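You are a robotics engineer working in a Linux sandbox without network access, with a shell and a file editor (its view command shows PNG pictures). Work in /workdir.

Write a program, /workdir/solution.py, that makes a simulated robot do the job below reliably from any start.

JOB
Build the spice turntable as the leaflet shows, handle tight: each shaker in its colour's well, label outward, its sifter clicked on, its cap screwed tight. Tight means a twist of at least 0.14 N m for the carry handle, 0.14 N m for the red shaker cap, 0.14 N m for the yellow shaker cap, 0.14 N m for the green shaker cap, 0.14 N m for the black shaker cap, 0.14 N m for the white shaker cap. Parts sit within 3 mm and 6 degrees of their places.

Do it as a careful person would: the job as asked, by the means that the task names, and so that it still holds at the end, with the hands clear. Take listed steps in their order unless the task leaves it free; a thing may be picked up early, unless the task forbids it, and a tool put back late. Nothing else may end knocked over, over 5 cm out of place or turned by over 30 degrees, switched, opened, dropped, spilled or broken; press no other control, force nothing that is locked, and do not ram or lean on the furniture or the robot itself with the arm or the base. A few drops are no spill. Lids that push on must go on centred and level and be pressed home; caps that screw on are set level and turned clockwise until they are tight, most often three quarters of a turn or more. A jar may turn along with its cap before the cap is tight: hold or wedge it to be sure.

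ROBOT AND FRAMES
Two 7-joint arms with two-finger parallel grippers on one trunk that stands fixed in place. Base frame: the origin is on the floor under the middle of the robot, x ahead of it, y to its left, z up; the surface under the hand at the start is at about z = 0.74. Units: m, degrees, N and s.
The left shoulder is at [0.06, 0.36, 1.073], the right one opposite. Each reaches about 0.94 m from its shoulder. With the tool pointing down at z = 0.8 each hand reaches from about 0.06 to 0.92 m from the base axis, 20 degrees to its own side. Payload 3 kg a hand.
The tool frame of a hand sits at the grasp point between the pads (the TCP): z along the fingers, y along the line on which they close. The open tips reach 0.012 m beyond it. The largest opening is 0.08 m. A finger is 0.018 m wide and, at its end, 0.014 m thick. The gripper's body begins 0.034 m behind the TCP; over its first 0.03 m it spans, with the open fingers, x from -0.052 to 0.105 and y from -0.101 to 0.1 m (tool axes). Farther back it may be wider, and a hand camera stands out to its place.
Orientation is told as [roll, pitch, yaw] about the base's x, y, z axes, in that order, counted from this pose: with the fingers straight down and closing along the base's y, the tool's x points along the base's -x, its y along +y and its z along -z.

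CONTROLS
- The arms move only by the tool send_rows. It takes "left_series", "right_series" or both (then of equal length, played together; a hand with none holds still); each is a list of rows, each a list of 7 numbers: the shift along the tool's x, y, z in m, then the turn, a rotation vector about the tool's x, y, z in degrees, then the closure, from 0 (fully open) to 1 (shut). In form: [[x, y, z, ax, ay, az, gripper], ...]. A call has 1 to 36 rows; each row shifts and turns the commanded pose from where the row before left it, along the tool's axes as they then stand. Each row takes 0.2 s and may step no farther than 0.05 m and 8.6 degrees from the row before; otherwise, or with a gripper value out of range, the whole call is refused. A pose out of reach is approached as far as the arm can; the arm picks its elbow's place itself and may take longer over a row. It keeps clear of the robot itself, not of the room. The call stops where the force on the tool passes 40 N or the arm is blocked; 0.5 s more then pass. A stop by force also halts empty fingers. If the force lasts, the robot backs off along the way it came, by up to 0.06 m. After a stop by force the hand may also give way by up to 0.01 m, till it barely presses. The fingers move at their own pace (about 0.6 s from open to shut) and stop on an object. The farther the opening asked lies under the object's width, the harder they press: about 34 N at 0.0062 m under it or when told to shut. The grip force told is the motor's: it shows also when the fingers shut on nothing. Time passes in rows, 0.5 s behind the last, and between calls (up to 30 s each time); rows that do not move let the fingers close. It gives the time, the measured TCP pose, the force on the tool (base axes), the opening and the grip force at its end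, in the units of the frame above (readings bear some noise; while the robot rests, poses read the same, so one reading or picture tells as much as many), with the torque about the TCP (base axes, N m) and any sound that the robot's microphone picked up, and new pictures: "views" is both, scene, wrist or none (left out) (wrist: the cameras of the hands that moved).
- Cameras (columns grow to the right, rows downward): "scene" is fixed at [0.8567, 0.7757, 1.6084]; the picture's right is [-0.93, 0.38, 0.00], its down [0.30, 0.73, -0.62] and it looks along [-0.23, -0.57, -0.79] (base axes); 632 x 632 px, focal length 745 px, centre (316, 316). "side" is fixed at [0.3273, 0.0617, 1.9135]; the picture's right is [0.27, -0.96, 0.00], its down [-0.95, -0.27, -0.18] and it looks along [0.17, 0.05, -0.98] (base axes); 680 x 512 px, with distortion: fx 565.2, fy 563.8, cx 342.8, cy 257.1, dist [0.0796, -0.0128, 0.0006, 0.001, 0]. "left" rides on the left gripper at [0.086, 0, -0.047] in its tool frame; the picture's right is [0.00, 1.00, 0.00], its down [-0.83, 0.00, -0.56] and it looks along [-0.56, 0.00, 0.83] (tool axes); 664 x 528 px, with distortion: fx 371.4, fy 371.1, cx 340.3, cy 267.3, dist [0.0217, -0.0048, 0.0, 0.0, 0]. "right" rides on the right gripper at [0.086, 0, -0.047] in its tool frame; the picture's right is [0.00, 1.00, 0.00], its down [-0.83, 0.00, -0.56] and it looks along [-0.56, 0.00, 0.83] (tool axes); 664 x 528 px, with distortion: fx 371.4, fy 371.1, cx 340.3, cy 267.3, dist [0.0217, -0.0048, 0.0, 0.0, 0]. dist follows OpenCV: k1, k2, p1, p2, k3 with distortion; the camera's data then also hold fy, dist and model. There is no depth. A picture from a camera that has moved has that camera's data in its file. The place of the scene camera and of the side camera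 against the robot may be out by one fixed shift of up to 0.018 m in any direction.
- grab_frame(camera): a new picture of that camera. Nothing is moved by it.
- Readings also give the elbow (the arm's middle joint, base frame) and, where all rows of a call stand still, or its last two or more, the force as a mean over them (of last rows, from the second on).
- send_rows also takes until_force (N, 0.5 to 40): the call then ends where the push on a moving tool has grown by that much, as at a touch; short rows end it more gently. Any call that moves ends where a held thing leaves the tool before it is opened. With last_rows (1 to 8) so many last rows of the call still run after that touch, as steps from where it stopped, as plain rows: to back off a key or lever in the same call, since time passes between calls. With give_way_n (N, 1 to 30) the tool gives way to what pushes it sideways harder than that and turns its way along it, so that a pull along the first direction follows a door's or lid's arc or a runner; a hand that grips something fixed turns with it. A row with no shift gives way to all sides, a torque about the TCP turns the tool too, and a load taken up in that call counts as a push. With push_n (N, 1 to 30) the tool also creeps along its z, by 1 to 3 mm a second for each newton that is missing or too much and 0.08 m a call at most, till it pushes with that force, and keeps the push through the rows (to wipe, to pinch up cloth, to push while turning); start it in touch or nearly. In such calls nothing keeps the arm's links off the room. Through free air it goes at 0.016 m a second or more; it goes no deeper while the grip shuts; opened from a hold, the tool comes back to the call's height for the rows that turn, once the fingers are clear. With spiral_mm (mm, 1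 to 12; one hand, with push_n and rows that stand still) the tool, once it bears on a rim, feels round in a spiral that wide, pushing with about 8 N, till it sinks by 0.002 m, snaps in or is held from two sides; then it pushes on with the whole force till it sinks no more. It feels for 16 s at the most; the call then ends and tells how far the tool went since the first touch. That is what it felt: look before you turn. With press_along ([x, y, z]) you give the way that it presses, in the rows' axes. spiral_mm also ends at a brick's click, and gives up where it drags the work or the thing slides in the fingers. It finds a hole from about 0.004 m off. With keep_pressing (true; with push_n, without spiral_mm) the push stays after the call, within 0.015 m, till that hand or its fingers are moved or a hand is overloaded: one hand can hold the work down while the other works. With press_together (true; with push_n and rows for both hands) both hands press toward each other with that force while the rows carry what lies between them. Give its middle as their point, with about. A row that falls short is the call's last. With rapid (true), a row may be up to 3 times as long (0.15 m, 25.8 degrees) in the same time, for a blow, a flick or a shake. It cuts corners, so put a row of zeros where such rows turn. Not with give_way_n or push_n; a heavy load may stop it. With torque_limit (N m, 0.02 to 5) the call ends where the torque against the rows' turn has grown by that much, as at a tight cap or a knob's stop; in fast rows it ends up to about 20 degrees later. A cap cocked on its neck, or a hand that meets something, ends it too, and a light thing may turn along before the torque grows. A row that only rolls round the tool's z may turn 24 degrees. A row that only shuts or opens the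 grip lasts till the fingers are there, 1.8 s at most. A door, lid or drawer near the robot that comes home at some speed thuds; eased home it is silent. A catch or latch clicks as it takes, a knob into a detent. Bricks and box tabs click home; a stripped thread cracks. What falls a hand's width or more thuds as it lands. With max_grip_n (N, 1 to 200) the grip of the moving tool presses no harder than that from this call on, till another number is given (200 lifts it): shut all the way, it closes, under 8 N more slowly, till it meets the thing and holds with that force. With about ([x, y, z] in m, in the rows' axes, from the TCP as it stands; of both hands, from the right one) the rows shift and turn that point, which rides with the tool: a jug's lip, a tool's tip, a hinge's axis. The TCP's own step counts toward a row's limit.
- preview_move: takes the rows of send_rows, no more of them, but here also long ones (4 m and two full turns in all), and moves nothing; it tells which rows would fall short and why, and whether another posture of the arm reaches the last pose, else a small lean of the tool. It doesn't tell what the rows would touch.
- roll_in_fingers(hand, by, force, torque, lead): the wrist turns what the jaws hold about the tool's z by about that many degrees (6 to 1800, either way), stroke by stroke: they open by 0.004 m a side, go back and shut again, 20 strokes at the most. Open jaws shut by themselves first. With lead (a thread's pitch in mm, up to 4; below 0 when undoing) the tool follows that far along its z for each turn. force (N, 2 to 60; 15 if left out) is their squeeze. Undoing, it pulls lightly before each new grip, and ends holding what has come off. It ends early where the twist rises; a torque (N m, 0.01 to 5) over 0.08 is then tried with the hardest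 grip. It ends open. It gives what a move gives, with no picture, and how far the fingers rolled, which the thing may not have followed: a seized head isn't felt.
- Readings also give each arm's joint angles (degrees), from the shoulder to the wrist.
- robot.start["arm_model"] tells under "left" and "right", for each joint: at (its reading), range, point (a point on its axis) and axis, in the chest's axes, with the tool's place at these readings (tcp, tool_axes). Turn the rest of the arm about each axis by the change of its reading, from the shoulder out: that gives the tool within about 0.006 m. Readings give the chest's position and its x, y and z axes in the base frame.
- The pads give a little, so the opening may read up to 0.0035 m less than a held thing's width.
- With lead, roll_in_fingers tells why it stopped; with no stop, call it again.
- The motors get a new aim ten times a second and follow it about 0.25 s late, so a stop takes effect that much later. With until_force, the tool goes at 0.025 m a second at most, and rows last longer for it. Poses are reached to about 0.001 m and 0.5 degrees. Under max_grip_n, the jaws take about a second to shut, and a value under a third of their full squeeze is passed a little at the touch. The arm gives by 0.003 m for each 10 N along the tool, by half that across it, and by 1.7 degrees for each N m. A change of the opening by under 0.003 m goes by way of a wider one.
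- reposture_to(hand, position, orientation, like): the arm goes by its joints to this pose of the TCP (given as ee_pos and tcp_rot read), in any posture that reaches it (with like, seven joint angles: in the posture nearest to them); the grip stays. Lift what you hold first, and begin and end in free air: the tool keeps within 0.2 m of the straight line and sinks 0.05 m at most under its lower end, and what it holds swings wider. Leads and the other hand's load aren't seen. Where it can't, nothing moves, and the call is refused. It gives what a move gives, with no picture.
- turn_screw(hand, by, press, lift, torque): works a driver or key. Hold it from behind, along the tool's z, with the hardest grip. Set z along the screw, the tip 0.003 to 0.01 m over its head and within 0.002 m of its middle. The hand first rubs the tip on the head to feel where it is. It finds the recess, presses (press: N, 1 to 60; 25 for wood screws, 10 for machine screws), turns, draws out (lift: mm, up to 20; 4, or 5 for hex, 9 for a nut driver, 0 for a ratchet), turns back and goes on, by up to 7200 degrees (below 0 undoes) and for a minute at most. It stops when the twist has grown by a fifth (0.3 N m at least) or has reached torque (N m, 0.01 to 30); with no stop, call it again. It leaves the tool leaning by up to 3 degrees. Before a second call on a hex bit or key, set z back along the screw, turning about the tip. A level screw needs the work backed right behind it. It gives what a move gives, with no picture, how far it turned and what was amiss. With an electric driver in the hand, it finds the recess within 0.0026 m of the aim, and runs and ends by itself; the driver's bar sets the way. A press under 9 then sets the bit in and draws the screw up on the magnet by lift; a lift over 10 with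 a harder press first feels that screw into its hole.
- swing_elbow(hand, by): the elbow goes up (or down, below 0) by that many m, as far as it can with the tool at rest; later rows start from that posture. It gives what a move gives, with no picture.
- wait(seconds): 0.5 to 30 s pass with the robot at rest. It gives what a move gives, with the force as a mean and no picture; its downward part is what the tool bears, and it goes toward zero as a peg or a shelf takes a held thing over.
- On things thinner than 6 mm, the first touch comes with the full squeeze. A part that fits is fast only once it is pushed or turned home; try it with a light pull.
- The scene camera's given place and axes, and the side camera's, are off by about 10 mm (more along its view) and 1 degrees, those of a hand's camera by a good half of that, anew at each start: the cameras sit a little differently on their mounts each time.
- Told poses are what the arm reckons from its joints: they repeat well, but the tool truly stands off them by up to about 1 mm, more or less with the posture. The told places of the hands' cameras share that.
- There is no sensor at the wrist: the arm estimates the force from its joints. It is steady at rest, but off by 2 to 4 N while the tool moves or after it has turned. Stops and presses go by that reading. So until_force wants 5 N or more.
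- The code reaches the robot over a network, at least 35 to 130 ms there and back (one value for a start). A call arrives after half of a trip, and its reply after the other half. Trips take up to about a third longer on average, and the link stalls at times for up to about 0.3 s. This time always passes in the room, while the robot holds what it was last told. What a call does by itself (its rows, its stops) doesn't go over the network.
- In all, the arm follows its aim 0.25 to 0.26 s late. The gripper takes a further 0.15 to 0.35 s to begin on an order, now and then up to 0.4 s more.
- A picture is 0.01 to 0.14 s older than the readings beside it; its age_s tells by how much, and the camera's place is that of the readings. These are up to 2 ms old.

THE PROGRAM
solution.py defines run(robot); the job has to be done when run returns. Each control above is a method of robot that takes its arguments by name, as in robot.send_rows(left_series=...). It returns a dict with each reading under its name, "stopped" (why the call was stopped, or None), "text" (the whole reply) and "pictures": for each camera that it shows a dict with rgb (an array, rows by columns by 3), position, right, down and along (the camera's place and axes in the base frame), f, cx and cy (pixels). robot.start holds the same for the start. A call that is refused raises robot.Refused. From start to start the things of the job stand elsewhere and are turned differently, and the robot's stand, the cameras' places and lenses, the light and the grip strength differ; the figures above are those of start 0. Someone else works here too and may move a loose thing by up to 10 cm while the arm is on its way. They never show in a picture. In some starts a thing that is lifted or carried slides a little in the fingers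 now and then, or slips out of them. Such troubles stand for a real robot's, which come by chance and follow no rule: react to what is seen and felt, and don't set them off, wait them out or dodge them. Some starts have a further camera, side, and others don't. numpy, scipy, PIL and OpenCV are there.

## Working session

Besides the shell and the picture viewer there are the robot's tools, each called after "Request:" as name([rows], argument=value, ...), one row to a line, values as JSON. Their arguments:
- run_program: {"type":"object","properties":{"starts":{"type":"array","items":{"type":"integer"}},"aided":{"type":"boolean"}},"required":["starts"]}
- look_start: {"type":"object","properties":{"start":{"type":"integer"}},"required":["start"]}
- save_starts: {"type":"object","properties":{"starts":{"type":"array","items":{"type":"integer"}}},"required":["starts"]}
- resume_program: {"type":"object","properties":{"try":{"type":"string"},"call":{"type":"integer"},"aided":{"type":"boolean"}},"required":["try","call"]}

Start 0 reads:
time_s: 0.0
left_ee_pos: [0.4737, 0.2635, 1.0026]
left_tcp_rot: [0.0, 0.0, 0.0]
left_wrist_force: [0.0, 0.0, 0.0]
left_torque: [0.0, 0.0, 0.0]
left_gripper_width: 0.0799
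left_gripper_force: 0.0
left_joint angles: [5.8, -16.0, 7.3, 146.9, 2.7, 49.0, 11.1]
left_elbow: [0.0509, 0.3502, 1.3989]
right_ee_pos: [0.6473, -0.2561, 1.0845]
right_tcp_rot: [0.0, 0.0, 0.0]
right_wrist_force: [0.0, 0.0, 0.0]
right_torque: [0.0, 0.0, 0.0]
right_gripper_width: 0.0799
right_gripper_force: 0.0
right_joint angles: [5.7, 7.8, 4.6, 106.6, -0.7, 65.6, 10.5]
right_elbow: [0.1829, -0.3409, 1.375]
chest position: [0.0001, -0.0, 1.0731]
chest axes: [[1.0, 0.0, 0.0], [0.0, 1.0, 0.0], [0.0, 0.0, 1.0]]
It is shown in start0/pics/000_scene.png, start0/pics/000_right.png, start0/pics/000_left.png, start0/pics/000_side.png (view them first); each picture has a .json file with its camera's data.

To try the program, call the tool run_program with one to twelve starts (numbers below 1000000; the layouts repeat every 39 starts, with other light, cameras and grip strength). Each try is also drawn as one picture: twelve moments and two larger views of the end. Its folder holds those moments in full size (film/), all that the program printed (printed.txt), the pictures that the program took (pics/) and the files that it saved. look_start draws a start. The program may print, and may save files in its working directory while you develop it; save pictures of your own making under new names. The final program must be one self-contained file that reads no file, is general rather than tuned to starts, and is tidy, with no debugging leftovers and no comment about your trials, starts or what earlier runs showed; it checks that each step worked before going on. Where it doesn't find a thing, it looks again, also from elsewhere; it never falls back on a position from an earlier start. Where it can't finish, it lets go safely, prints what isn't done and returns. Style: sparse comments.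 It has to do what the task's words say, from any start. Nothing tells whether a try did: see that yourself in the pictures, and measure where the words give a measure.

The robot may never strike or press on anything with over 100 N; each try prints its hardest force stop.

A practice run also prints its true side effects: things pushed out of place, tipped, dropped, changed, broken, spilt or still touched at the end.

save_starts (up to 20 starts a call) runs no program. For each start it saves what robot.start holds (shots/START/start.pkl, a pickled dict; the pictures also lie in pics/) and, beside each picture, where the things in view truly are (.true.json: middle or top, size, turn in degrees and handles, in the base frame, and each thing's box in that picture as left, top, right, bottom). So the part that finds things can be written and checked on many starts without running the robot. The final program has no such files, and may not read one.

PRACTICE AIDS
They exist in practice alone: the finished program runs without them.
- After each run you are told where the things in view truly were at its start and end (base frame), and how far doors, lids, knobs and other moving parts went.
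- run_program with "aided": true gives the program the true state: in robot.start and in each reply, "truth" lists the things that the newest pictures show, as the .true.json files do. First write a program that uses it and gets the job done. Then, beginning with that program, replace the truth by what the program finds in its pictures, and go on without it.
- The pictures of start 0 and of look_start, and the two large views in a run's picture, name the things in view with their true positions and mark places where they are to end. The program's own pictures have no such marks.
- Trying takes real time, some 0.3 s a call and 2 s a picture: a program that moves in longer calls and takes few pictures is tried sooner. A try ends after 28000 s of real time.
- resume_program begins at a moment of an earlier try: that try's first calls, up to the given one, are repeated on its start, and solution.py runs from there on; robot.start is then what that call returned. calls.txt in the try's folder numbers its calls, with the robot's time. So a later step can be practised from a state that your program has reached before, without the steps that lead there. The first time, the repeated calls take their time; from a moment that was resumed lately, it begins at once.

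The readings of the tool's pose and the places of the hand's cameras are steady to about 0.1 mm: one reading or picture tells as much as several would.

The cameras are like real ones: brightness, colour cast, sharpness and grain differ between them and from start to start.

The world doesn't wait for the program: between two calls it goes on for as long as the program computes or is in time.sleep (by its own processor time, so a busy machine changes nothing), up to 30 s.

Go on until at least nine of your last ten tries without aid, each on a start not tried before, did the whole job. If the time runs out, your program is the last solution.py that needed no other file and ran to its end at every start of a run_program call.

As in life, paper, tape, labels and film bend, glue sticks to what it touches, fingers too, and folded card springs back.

```bash
cd /workdir; ls -laR . | head -60; nproc; free -g; python3 -V; python3 -c "import cv2, numpy, scipy; print(cv2.__version__, numpy.__version__, scipy.__version__)"; pip list 2>/dev/null
```

```text
.:
total 16
drwxr-xr-x  4 agent agent 4096 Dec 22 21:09 .
drwxr-xr-x 22 root  root  4096 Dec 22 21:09 ..
drwxr-xr-x  2 agent agent 4096 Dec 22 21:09 pics
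drwxr-xr-x  3 agent agent 4096 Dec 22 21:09 start0

./pics:
total 8
drwxr-xr-x 2 agent agent 4096 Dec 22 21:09 .
drwxr-xr-x 4 agent agent 4096 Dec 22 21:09 ..

./start0:
total 12
drwxr-xr-x 3 agent agent 4096 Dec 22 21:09 .
drwxr-xr-x 4 agent agent 4096 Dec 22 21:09 ..
drwxr-xr-x 2 agent agent 4096 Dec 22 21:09 pics

./start0/pics:
total 2020
drwxr-xr-x 2 agent agent   4096 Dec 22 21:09 .
drwxr-xr-x 3 agent agent   4096 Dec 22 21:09 ..
-rw-r--r-- 1 agent agent    266 Jan  1  1970 000_left.json
-rw-r--r-- 1 agent agent 554674 Jan  1  1970 000_left.png
-rw-r--r-- 1 agent agent    264 Jan  1  1970 000_right.json
-rw-r--r-- 1 agent agent 376942 Jan  1  1970 000_right.png
-rw-r--r-- 1 agent agent    194 Jan  1  1970 000_scene.json
-rw-r--r-- 1 agent agent 590625 Jan  1  1970 000_scene.png
-rw-r--r-- 1 agent agent    273 Jan  1  1970 000_side.json
-rw-r--r-- 1 agent agent 508638 Jan  1  1970 000_side.png
2
               total        used        free      shared  buff/cache   available
Mem:               3           0           3           0           0           3
Swap:              0           0           0
Python 3.13.15
4.12.0 2.3.5 1.16.1
```

View /workdir/start0/pics/000_scene.png

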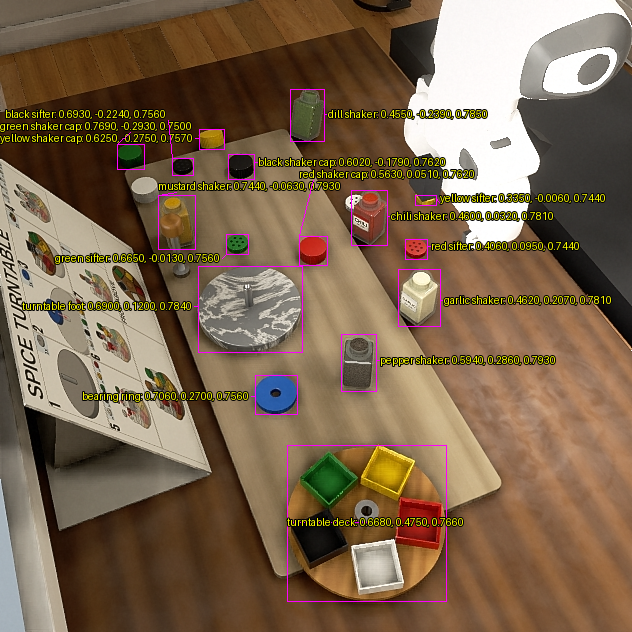

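View /workdir/start0/pics/000_right.png

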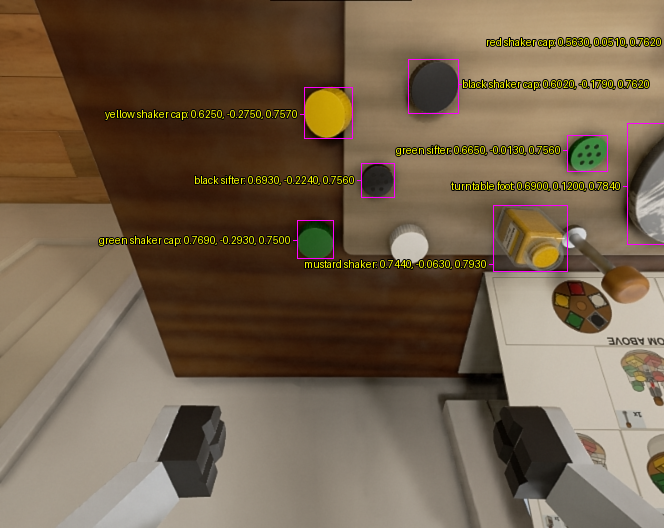

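View /workdir/start0/pics/000_left.png

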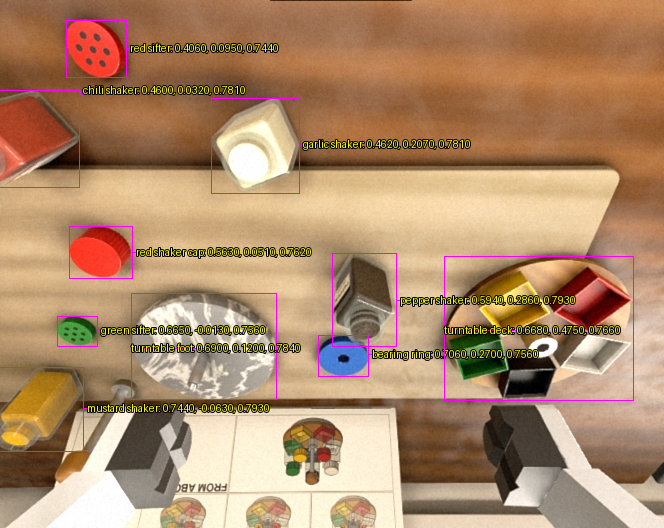

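View /workdir/start0/pics/000_side.png

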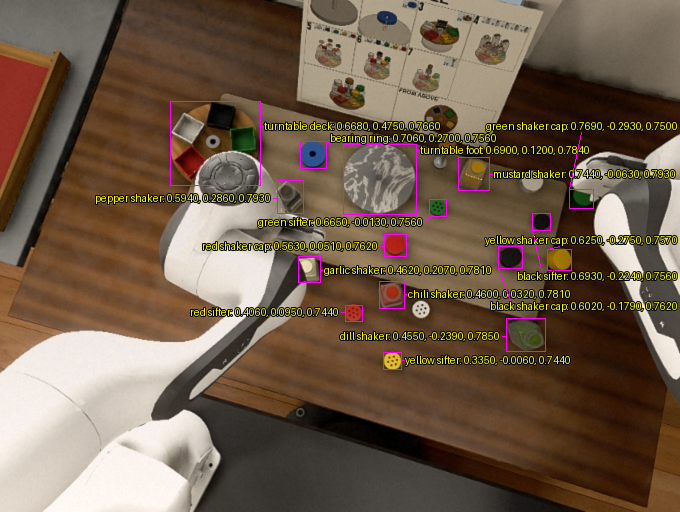

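Request:
save_starts(starts=[0,1,2,3,4,5,6,7,8,9,10,11,12,13,14,15,16,17,18,19])

```text
shots/0: start.pkl, pics/000_scene.true.json, pics/000_right.true.json, pics/000_left.true.json, pics/000_side.true.json
shots/1: start.pkl, pics/000_scene.true.json, pics/000_right.true.json, pics/000_left.true.json, pics/000_side.true.json
shots/2: start.pkl, pics/000_scene.true.json, pics/000_right.true.json, pics/000_left.true.json, pics/000_side.true.json
shots/3: start.pkl, pics/000_scene.true.json, pics/000_right.true.json, pics/000_left.true.json, pics/000_side.true.json
shots/4: start.pkl, pics/000_scene.true.json, pics/000_right.true.json, pics/000_left.true.json, pics/000_side.true.json
shots/5: start.pkl, pics/000_scene.true.json, pics/000_right.true.json, pics/000_left.true.json, pics/000_side.true.json
shots/6: start.pkl, pics/000_scene.true.json, pics/000_right.true.json, pics/000_left.true.json, pics/000_side.true.json
shots/7: start.pkl, pics/000_scene.true.json, pics/000_right.true.json, pics/000_left.true.json, pics/000_side.true.json
shots/8: start.pkl, pics/000_scene.true.json, pics/000_right.true.json, pics/000_left.true.json, pics/000_side.true.json
shots/9: start.pkl, pics/000_scene.true.json, pics/000_right.true.json, pics/000_left.true.json, pics/000_side.true.json
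shots/10: start.pkl, pics/000_scene.true.json, pics/000_right.true.json, pics/000_left.true.json, pics/000_side.true.json
shots/11: start.pkl, pics/000_scene.true.json, pics/000_right.true.json, pics/000_left.true.json, pics/000_side.true.json
shots/12: start.pkl, pics/000_scene.true.json, pics/000_right.true.json, pics/000_left.true.json, pics/000_side.true.json
shots/13: start.pkl, pics/000_scene.true.json, pics/000_right.true.json, pics/000_left.true.json, pics/000_side.true.json
shots/14: start.pkl, pics/000_scene.true.json, pics/000_right.true.json, pics/000_left.true.json, pics/000_side.true.json
shots/15: start.pkl, pics/000_scene.true.json, pics/000_right.true.json, pics/000_left.true.json, pics/000_side.true.json
shots/16: start.pkl, pics/000_scene.true.json, pics/000_right.true.json, pics/000_left.true.json, pics/000_side.true.json
shots/17: start.pkl, pics/000_scene.true.json, pics/000_right.true.json, pics/000_left.true.json, pics/000_side.true.json
shots/18: start.pkl, pics/000_scene.true.json, pics/000_right.true.json, pics/000_left.true.json, pics/000_side.true.json
shots/19: start.pkl, pics/000_scene.true.json, pics/000_right.true.json, pics/000_left.true.json, pics/000_side.true.json
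```

```bash
cd /workdir; cat start0/pics/*.json; ls -R shots | head -40
```

```text
{"position": [0.3881, 0.2638, 1.051], "right": [-0.0001, 1.0, -0.0007], "down": [0.8272, 0.0006, 0.562], "along": [0.562, -0.0005, -0.8272], "f": 371.4, "cx": 340.3, "cy": 267.3, "fy": 371.1, "dist": [0.0217, -0.0048, 0.0, 0.0, 0], "model": "radial", "age_s": 0.044}{"position": [0.5615, -0.2564, 1.1325], "right": [0.0002, 1.0, -0.0004], "down": [0.8271, 0.0, 0.562], "along": [0.562, -0.0004, -0.8271], "f": 371.4, "cx": 340.3, "cy": 267.3, "fy": 371.1, "dist": [0.0217, -0.0048, 0.0, 0.0, 0], "model": "radial", "age_s": 0.044}{"position": [0.8567, 0.7757, 1.6084], "right": [-0.9262, 0.3769, 0.0], "down": [0.297, 0.73, -0.6156], "along": [-0.232, -0.5702, -0.7881], "f": 745.4, "cx": 316.0, "cy": 316.0, "age_s": 0.092}{"position": [0.3273, 0.0617, 1.9135], "right": [0.2713, -0.9625, 0.0], "down": [-0.9473, -0.267, -0.1771], "along": [0.1704, 0.048, -0.9842], "f": 565.2, "cx": 342.8, "cy": 257.1, "fy": 563.8, "dist": [0.0796, -0.0128, 0.0006, 0.001, 0], "model": "radial", "age_s": 0.046}shots:
0
1
10
11
12
13
14
15
16
17
18
19
2
3
4
5
6
7
8
9

shots/0:
pics
start.pkl

shots/0/pics:
000_left.json
000_left.png
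000_left.true.json
000_right.json
000_right.png
000_right.true.json
000_scene.json
000_scene.png
000_scene.true.json
000_side.json
000_side.png
000_side.true.json
```

```bash
cd /workdir; cat shots/0/pics/000_scene.true.json; echo; cat shots/0/pics/000_side.true.json | head -c 1500; echo; python3 -c "
import pickle
d=pickle.load(open('shots/0/start.pkl','rb'))
for k,v in d.items():
    if k=='pictures':
        for c,p in v.items(): print(c,{a:(b if a!='rgb' else b.shape) for a,b in p.items()})
    else: print(k,repr(v))
"
```

```text
{"time_s": 0.0, "things": [{"name": "turntable foot", "centre": [0.69, 0.12, 0.784], "size": [0.15, 0.15, 0.063], "yaw": -90.0, "tilt": 0, "foot_top_z": [0.752, 0.815], "box": [198, 266, 302, 352]}, {"name": "bearing ring", "centre": [0.706, 0.27, 0.756], "size": [0.056, 0.056, 0.009], "yaw": 61.0, "tilt": 0, "foot_top_z": [0.752, 0.761], "box": [255, 375, 297, 414]}, {"name": "turntable deck", "centre": [0.668, 0.475, 0.766], "size": [0.188, 0.188, 0.028], "yaw": -122.0, "tilt": 0, "foot_top_z": [0.752, 0.78], "box": [287, 445, 446, 601]}, {"name": "chili shaker", "centre": [0.46, 0.032, 0.781], "size": [0.042, 0.042, 0.082], "yaw": 119.0, "tilt": 0, "foot_top_z": [0.74, 0.822], "box": [351, 190, 387, 245]}, {"name": "mustard shaker", "centre": [0.744, -0.063, 0.793], "size": [0.042, 0.042, 0.082], "yaw": -4.0, "tilt": 0, "foot_top_z": [0.752, 0.834], "box": [158, 195, 195, 249]}, {"name": "dill shaker", "centre": [0.455, -0.239, 0.785], "size": [0.042, 0.042, 0.082], "yaw": -54.0, "tilt": 17, "foot_top_z": [0.74, 0.83], "box": [290, 89, 324, 141]}, {"name": "pepper shaker", "centre": [0.594, 0.286, 0.793], "size": [0.042, 0.042, 0.082], "yaw": -28.0, "tilt": 0, "foot_top_z": [0.752, 0.834], "box": [341, 334, 376, 391]}, {"name": "garlic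 shaker", "centre": [0.462, 0.207, 0.781], "size": [0.042, 0.042, 0.082], "yaw": 112.0, "tilt": 0, "foot_top_z": [0.74, 0.822], "box": [398, 269, 440, 326]}, {"name": "red sifter", "centre": [0.406, 0.095, 0.744], "size": [0.034, 0.034, 0.009], "yaw": 83.0, "tilt": 0, "foot_top_z": [0.74, 0.749], "box": [405, 239, 427, 259]}, {"name": "red shaker cap", "centre": [0.563, 0.051, 0.762], "size": [0.042, 0.042, 0.02], "yaw": -168.0, "tilt": 0, "foot_top_z": [0.752, 0.772], "box": [299, 236, 327, 265]}, {"name": "yellow sifter", "centre": [0.335, -0.006, 0.744], "size": [0.034, 0.034, 0.009], "yaw": -1.0, "tilt": 0, "foot_top_z": [0.74, 0.749], "box": [415, 195, 436, 205]}, {"name": "yellow shaker cap", "centre": [0.625, -0.275, 0.757], "size": [0.042, 0.042, 0.02], "yaw": -149.0, "tilt": 21, "foot_top_z": [0.737, 0.777], "box": [199, 129, 224, 149]}, {"name": "green sifter", "centre": [0.665, -0.013, 0.756], "size": [0.034, 0.034, 0.009], "yaw": -28.0, "tilt": 0, "foot_top_z": [0.752, 0.761], "box": [226, 234, 248, 254]}, {"name": "green shaker cap", "centre": [0.769, -0.293, 0.75], "size": [0.042, 0.042, 0.02], "yaw": 42.0, "tilt": 0, "foot_top_z": [0.74, 0.76], "box": [117, 144, 144, 169]}, {"name": "black sifter", "centre": [0.693, -0.224, 0.756], "size": [0.034, 0.034, 0.009], "yaw": -90.0, "tilt": 0, "foot_top_z": [0.752, 0.761], "box": [172, 158, 193, 175]}, {"name": "black shaker cap", "centre": [0.602, -0.179, 0.762], "size": [0.042, 0.042, 0.02], "yaw": -23.0, "tilt": 0, "foot_top_z": [0.752, 0.772], "box": [228, 154, 254, 179]}]}
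{"time_s": 0.0, "things": [{"name": "turntable foot", "centre": [0.69, 0.12, 0.784], "size": [0.15, 0.15, 0.063], "yaw": -90.0, "tilt": 0, "foot_top_z": [0.752, 0.815], "box": [343, 144, 416, 214]}, {"name": "bearing ring", "centre": [0.706, 0.27, 0.756], "size": [0.056, 0.056, 0.009], "yaw": 61.0, "tilt": 0, "foot_top_z": [0.752, 0.761], "box": [300, 141, 326, 168]}, {"name": "turntable deck", "centre": [0.668, 0.475, 0.766], "size": [0.188, 0.188, 0.028], "yaw": -122.0, "tilt": 0, "foot_top_z": [0.752, 0.78], "box": [170, 101, 260, 185]}, {"name": "chili shaker", "centre": [0.46, 0.032, 0.781], "size": [0.042, 0.042, 0.082], "yaw": 119.0, "tilt": 0, "foot_top_z": [0.74, 0.822], "box": [379, 281, 404, 308]}, {"name": "mustard shaker", "centre": [0.744, -0.063, 0.793], "size": [0.042, 0.042, 0.082], "yaw": -4.0, "tilt": 0, "foot_top_z": [0.752, 0.834], "box": [458, 157, 489, 190]}, {"name": "dill shaker", "centre": [0.455, -0.239, 0.785], "size": [0.042, 0.042, 0.082], "yaw": -54.0, "tilt": 17, "foot_top_z": [0.74, 0.83], "box": [506, 318, 545, 351]}, {"name": "pepper shaker", "centre": [0.594, 0.286, 0.793], "size": [0.042, 0.042, 0.082], "yaw": -28.0, "tilt": 0, "foot_top_z": [0.752, 0.834], "box": [277, 180, 303, 213]}, {"name": "garlic shaker", "centre": [0.462, 0.207, 0.781], "size": [0.042, 0.042, 0.082], "yaw": 112.0, "tilt": 0, "foot_top_z": [0.74, 0.822], "box": [298, 256, 320, 282]}, {"name": "red sifter", "centre": [0.406, 0.095, 0.744], "size": [0.034, 0.034, 0.00
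stopped None
text 'time_s: 0.0\nleft_ee_pos: [0.4737, 0.2635, 1.0026]\nleft_tcp_rot: [0.0, 0.0, 0.0]\nleft_wrist_force: [0.0, 0.0, 0.0]\nleft_torque: [0.0, 0.0, 0.0]\nleft_gripper_width: 0.0799\nleft_gripper_force: 0.0\nleft_joint angles: [5.8, -16.0, 7.3, 146.9, 2.7, 49.0, 11.1]\nleft_elbow: [0.0509, 0.3502, 1.3989]\nright_ee_pos: [0.6473, -0.2561, 1.0845]\nright_tcp_rot: [0.0, 0.0, 0.0]\nright_wrist_force: [0.0, 0.0, 0.0]\nright_torque: [0.0, 0.0, 0.0]\nright_gripper_width: 0.0799\nright_gripper_force: 0.0\nright_joint angles: [5.7, 7.8, 4.6, 106.6, -0.7, 65.6, 10.5]\nright_elbow: [0.1829, -0.3409, 1.375]\nchest position: [0.0001, -0.0, 1.0731]\nchest axes: [[1.0, 0.0, 0.0], [0.0, 1.0, 0.0], [0.0, 0.0, 1.0]]'
time_s 0.0
left_ee_pos [0.4737, 0.2635, 1.0026]
left_tcp_rot [0.0, 0.0, 0.0]
left_wrist_force [0.0, 0.0, 0.0]
left_torque [0.0, 0.0, 0.0]
left_gripper_width 0.0799
left_gripper_force 0.0
left_joint angles [5.8, -16.0, 7.3, 146.9, 2.7, 49.0, 11.1]
left_elbow [0.0509, 0.3502, 1.3989]
right_ee_pos [0.6473, -0.2561, 1.0845]
right_tcp_rot [0.0, 0.0, 0.0]
right_wrist_force [0.0, 0.0, 0.0]
right_torque [0.0, 0.0, 0.0]
right_gripper_width 0.0799
right_gripper_force 0.0
right_joint angles [5.7, 7.8, 4.6, 106.6, -0.7, 65.6, 10.5]
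right_elbow [0.1829, -0.3409, 1.375]
chest position [0.0001, -0.0, 1.0731]
chest axes [[1.0, 0.0, 0.0], [0.0, 1.0, 0.0], [0.0, 0.0, 1.0]]
scene {'position': array([0.8567, 0.7757, 1.6084]), 'right': array([-0.9262,  0.3769,  0.    ]), 'down': array([ 0.297 ,  0.73  , -0.6156]), 'along': array([-0.232 , -0.5702, -0.7881]), 'f': 745.4, 'cx': 316.0, 'cy': 316.0, 'age_s': 0.092, 'rgb': (632, 632, 3)}
right {'position': array([ 0.5615, -0.2564,  1.1325]), 'right': array([ 2.e-04,  1.e+00, -4.e-04]), 'down': array([0.8271, 0.    , 0.562 ]), 'along': array([ 5.620e-01, -4.000e-04, -8.271e-01]), 'f': 371.4, 'cx': 340.3, 'cy': 267.3, 'fy': 371.1, 'dist': array([ 0.0217, -0.0048,  0.    ,  0.    ,  0.    ]), 'model': 'radial', 'age_s': 0.044, 'rgb': (528, 664, 3)}
left {'position': array([0.3881, 0.2638, 1.051 ]), 'right': array([-1.e-04,  1.e+00, -7.e-04]), 'down': array([8.272e-01, 6.000e-04, 5.620e-01]), 'along': array([ 5.620e-01, -5.000e-04, -8.272e-01]), 'f': 371.4, 'cx': 340.3, 'cy': 267.3, 'fy': 371.1, 'dist': array([ 0.0217, -0.0048,  0.    ,  0.    ,  0.    ]), 'model': 'radial', 'age_s': 0.044, 'rgb': (528, 664, 3)}
side {'position': array([0.3273, 0.0617, 1.9135]), 'right': array([ 0.2713, -0.9625,  0.    ]), 'down': array([-0.9473, -0.267 , -0.1771]), 'along': array([ 0.1704,  0.048 , -0.9842]), 'f': 565.2, 'cx': 342.8, 'cy': 257.1, 'fy': 563.8, 'dist': array([ 0.0796, -0.0128,  0.0006,  0.001 ,  0.    ]), 'model': 'radial', 'age_s': 0.046, 'rgb': (512, 680, 3)}
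arm_model {'left': {'at': [5.82, -16.0, 7.3, 146.88, 2.67, 49.04, 11.1], 'range': [[-164.0, 164.0], [-99.0, 99.0], [-164.0, 164.0], [6.0, 174.0], [-164.0, 164.0], [-33.0, 179.0], [-209.0, 119.0]], 'point': [[0.06, 0.36, 0.0], [0.06, 0.36, 0.0], [-0.0266, 0.3688, 0.3038], [0.0506, 0.3504, 0.3263], [0.3873, 0.2805, 0.1367], [0.3873, 0.2805, 0.1367], [0.4737, 0.2635, 0.0297]], 'axis': [[0.0, 0.0, -1.0], [0.1014, 0.9948, 0.0], [0.2741, -0.028, -0.9613], [0.2221, 0.9744, 0.035], [-0.7408, 0.1453, 0.6558], [0.1924, 0.9813, -0.0002], [0.0003, 0.0001, 1.0]], 'slides': [False, False, False, False, False, False, False], 'tcp': [0.4736, 0.2635, -0.0703], 'tool_axes': [[-1.0, -0.0001, 0.0003], [-0.0001, 1.0, -0.0001], [-0.0003, -0.0001, -1.0]]}, 'right': {'at': [5.68, 7.81, 4.57, 106.57, -0.65, 65.65, 10.46], 'range': [[-164.0, 164.0], [-99.0, 99.0], [-164.0, 164.0], [6.0, 174.0], [-164.0, 164.0], [-33.0, 179.0], [-209.0, 119.0]], 'point': [[0.06, -0.36, 0.0], [0.06, -0.36, 0.0], [0.1027, -0.3558, 0.3131], [0.1831, -0.3411, 0.3019], [0.5607, -0.2722, 0.2187], [0.5607, -0.2722, 0.2187], [0.6473, -0.2562, 0.1117]], 'axis': [[0.0, 0.0, 1.0], [-0.099, 0.9951, 0.0], [0.1352, 0.0134, 0.9907], [-0.1772, 0.9841, 0.0108], [0.8958, 0.1658, -0.4124], [-0.1818, 0.9833, 0.0004], [-0.0001, 0.0004, -1.0]], 'slides': [False, False, False, False, False, False, False], 'tcp': [0.6473, -0.2561, 0.0117], 'tool_axes': [[-1.0, -0.0003, 0.0001], [-0.0003, 1.0, 0.0004], [-0.0001, 0.0004, -1.0]]}}
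```

```bash
cd /workdir; mkdir -p v; python3 -c "
import pickle,cv2,numpy as np
for k in range(0,20,4):
    ims=[]
    for s in range(k,k+4):
        d=pickle.load(open(f'shots/{s}/start.pkl','rb'))
        p=d['pictures']['scene']; print(s,p['rgb'].shape,p['position'],p['f'],[(c,q['rgb'].shape[:2],round(q['f'])) for c,q in d['pictures'].items()])
        im=cv2.resize(p['rgb'],(800,800),interpolation=cv2.INTER_CUBIC)
        ims.append(im)
    cv2.imwrite(f'v/sc{k}.png',np.vstack([np.hstack(ims[:2]),np.hstack(ims[2:])])[...,::-1])
"
```

```text
0 (632, 632, 3) [0.8567 0.7757 1.6084] 745.4 [('scene', (632, 632), 745), ('right', (528, 664), 371), ('left', (528, 664), 371), ('side', (512, 680), 565)]
1 (632, 632, 3) [0.1776 0.7025 1.5031] 691.9 [('scene', (632, 632), 692), ('right', (528, 664), 371), ('left', (528, 664), 371), ('side', (512, 680), 612)]
2 (632, 632, 3) [0.1089 0.8495 1.4365] 685.2 [('scene', (632, 632), 685), ('right', (528, 664), 371), ('left', (528, 664), 371), ('side', (512, 680), 396)]
3 (632, 632, 3) [0.8527 0.6606 1.669 ] 660.5 [('scene', (632, 632), 660), ('right', (528, 664), 371), ('left', (528, 664), 371), ('side', (512, 680), 560)]
4 (632, 632, 3) [ 0.887  -0.4459  1.4685] 593.0 [('scene', (632, 632), 593), ('right', (528, 664), 371), ('left', (528, 664), 371), ('side', (512, 680), 679)]
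5 (632, 632, 3) [ 0.3126 -0.6247  1.5155] 822.9 [('scene', (632, 632), 823), ('right', (528, 664), 371), ('left', (528, 664), 371), ('side', (512, 680), 679)]
6 (632, 632, 3) [-0.0483  0.8675  1.396 ] 601.3 [('scene', (632, 632), 601), ('right', (528, 664), 371), ('left', (528, 664), 371), ('side', (512, 680), 679)]
7 (632, 632, 3) [0.2257 0.8342 1.4543] 673.5 [('scene', (632, 632), 674), ('right', (528, 664), 371), ('left', (528, 664), 371), ('side', (512, 680), 577)]
8 (632, 632, 3) [0.3086 0.9586 1.3942] 644.1 [('scene', (632, 632), 644), ('right', (528, 664), 371), ('left', (528, 664), 371), ('side', (512, 680), 460)]
9 (632, 632, 3) [-0.2388  1.0502  1.5714] 801.8 [('scene', (632, 632), 802), ('right', (528, 664), 371), ('left', (528, 664), 371), ('side', (512, 680), 586)]
10 (632, 632, 3) [0.9437 0.669  1.558 ] 687.8 [('scene', (632, 632), 688), ('right', (528, 664), 371), ('left', (528, 664), 371), ('side', (512, 680), 540)]
11 (632, 632, 3) [-0.0372  1.0932  1.5835] 868.2 [('scene', (632, 632), 868), ('right', (528, 664), 371), ('left', (528, 664), 371), ('side', (512, 680), 531)]
12 (632, 632, 3) [0.8658 0.6755 1.5824] 594.3 [('scene', (632, 632), 594), ('right', (528, 664), 371), ('left', (528, 664), 371), ('side', (512, 680), 679)]
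13 (632, 632, 3) [0.0273 0.7276 1.5618] 826.0 [('scene', (632, 632), 826), ('right', (528, 664), 371), ('left', (528, 664), 371), ('side', (512, 680), 610)]
14 (632, 632, 3) [0.9747 0.6653 1.7088] 573.3 [('scene', (632, 632), 573), ('right', (528, 664), 371), ('left', (528, 664), 371), ('side', (512, 680), 558)]
15 (632, 632, 3) [0.9562 0.8091 1.6072] 616.9 [('scene', (632, 632), 617), ('right', (528, 664), 371), ('left', (528, 664), 371), ('side', (512, 680), 619)]
16 (632, 632, 3) [0.0381 1.0336 1.7121] 868.2 [('scene', (632, 632), 868), ('right', (528, 664), 371), ('left', (528, 664), 371), ('side', (512, 680), 448)]
17 (632, 632, 3) [-0.0261  0.9923  1.6449] 868.2 [('scene', (632, 632), 868), ('right', (528, 664), 371), ('left', (528, 664), 371), ('side', (512, 680), 638)]
18 (632, 632, 3) [-0.1352  0.8764  1.5754] 868.2 [('scene', (632, 632), 868), ('right', (528, 664), 371), ('left', (528, 664), 371), ('side', (512, 680), 555)]
19 (632, 632, 3) [0.9448 0.6086 1.6108] 602.4 [('scene', (632, 632), 602), ('right', (528, 664), 371), ('left', (528, 664), 371), ('side', (512, 680), 501)]
```

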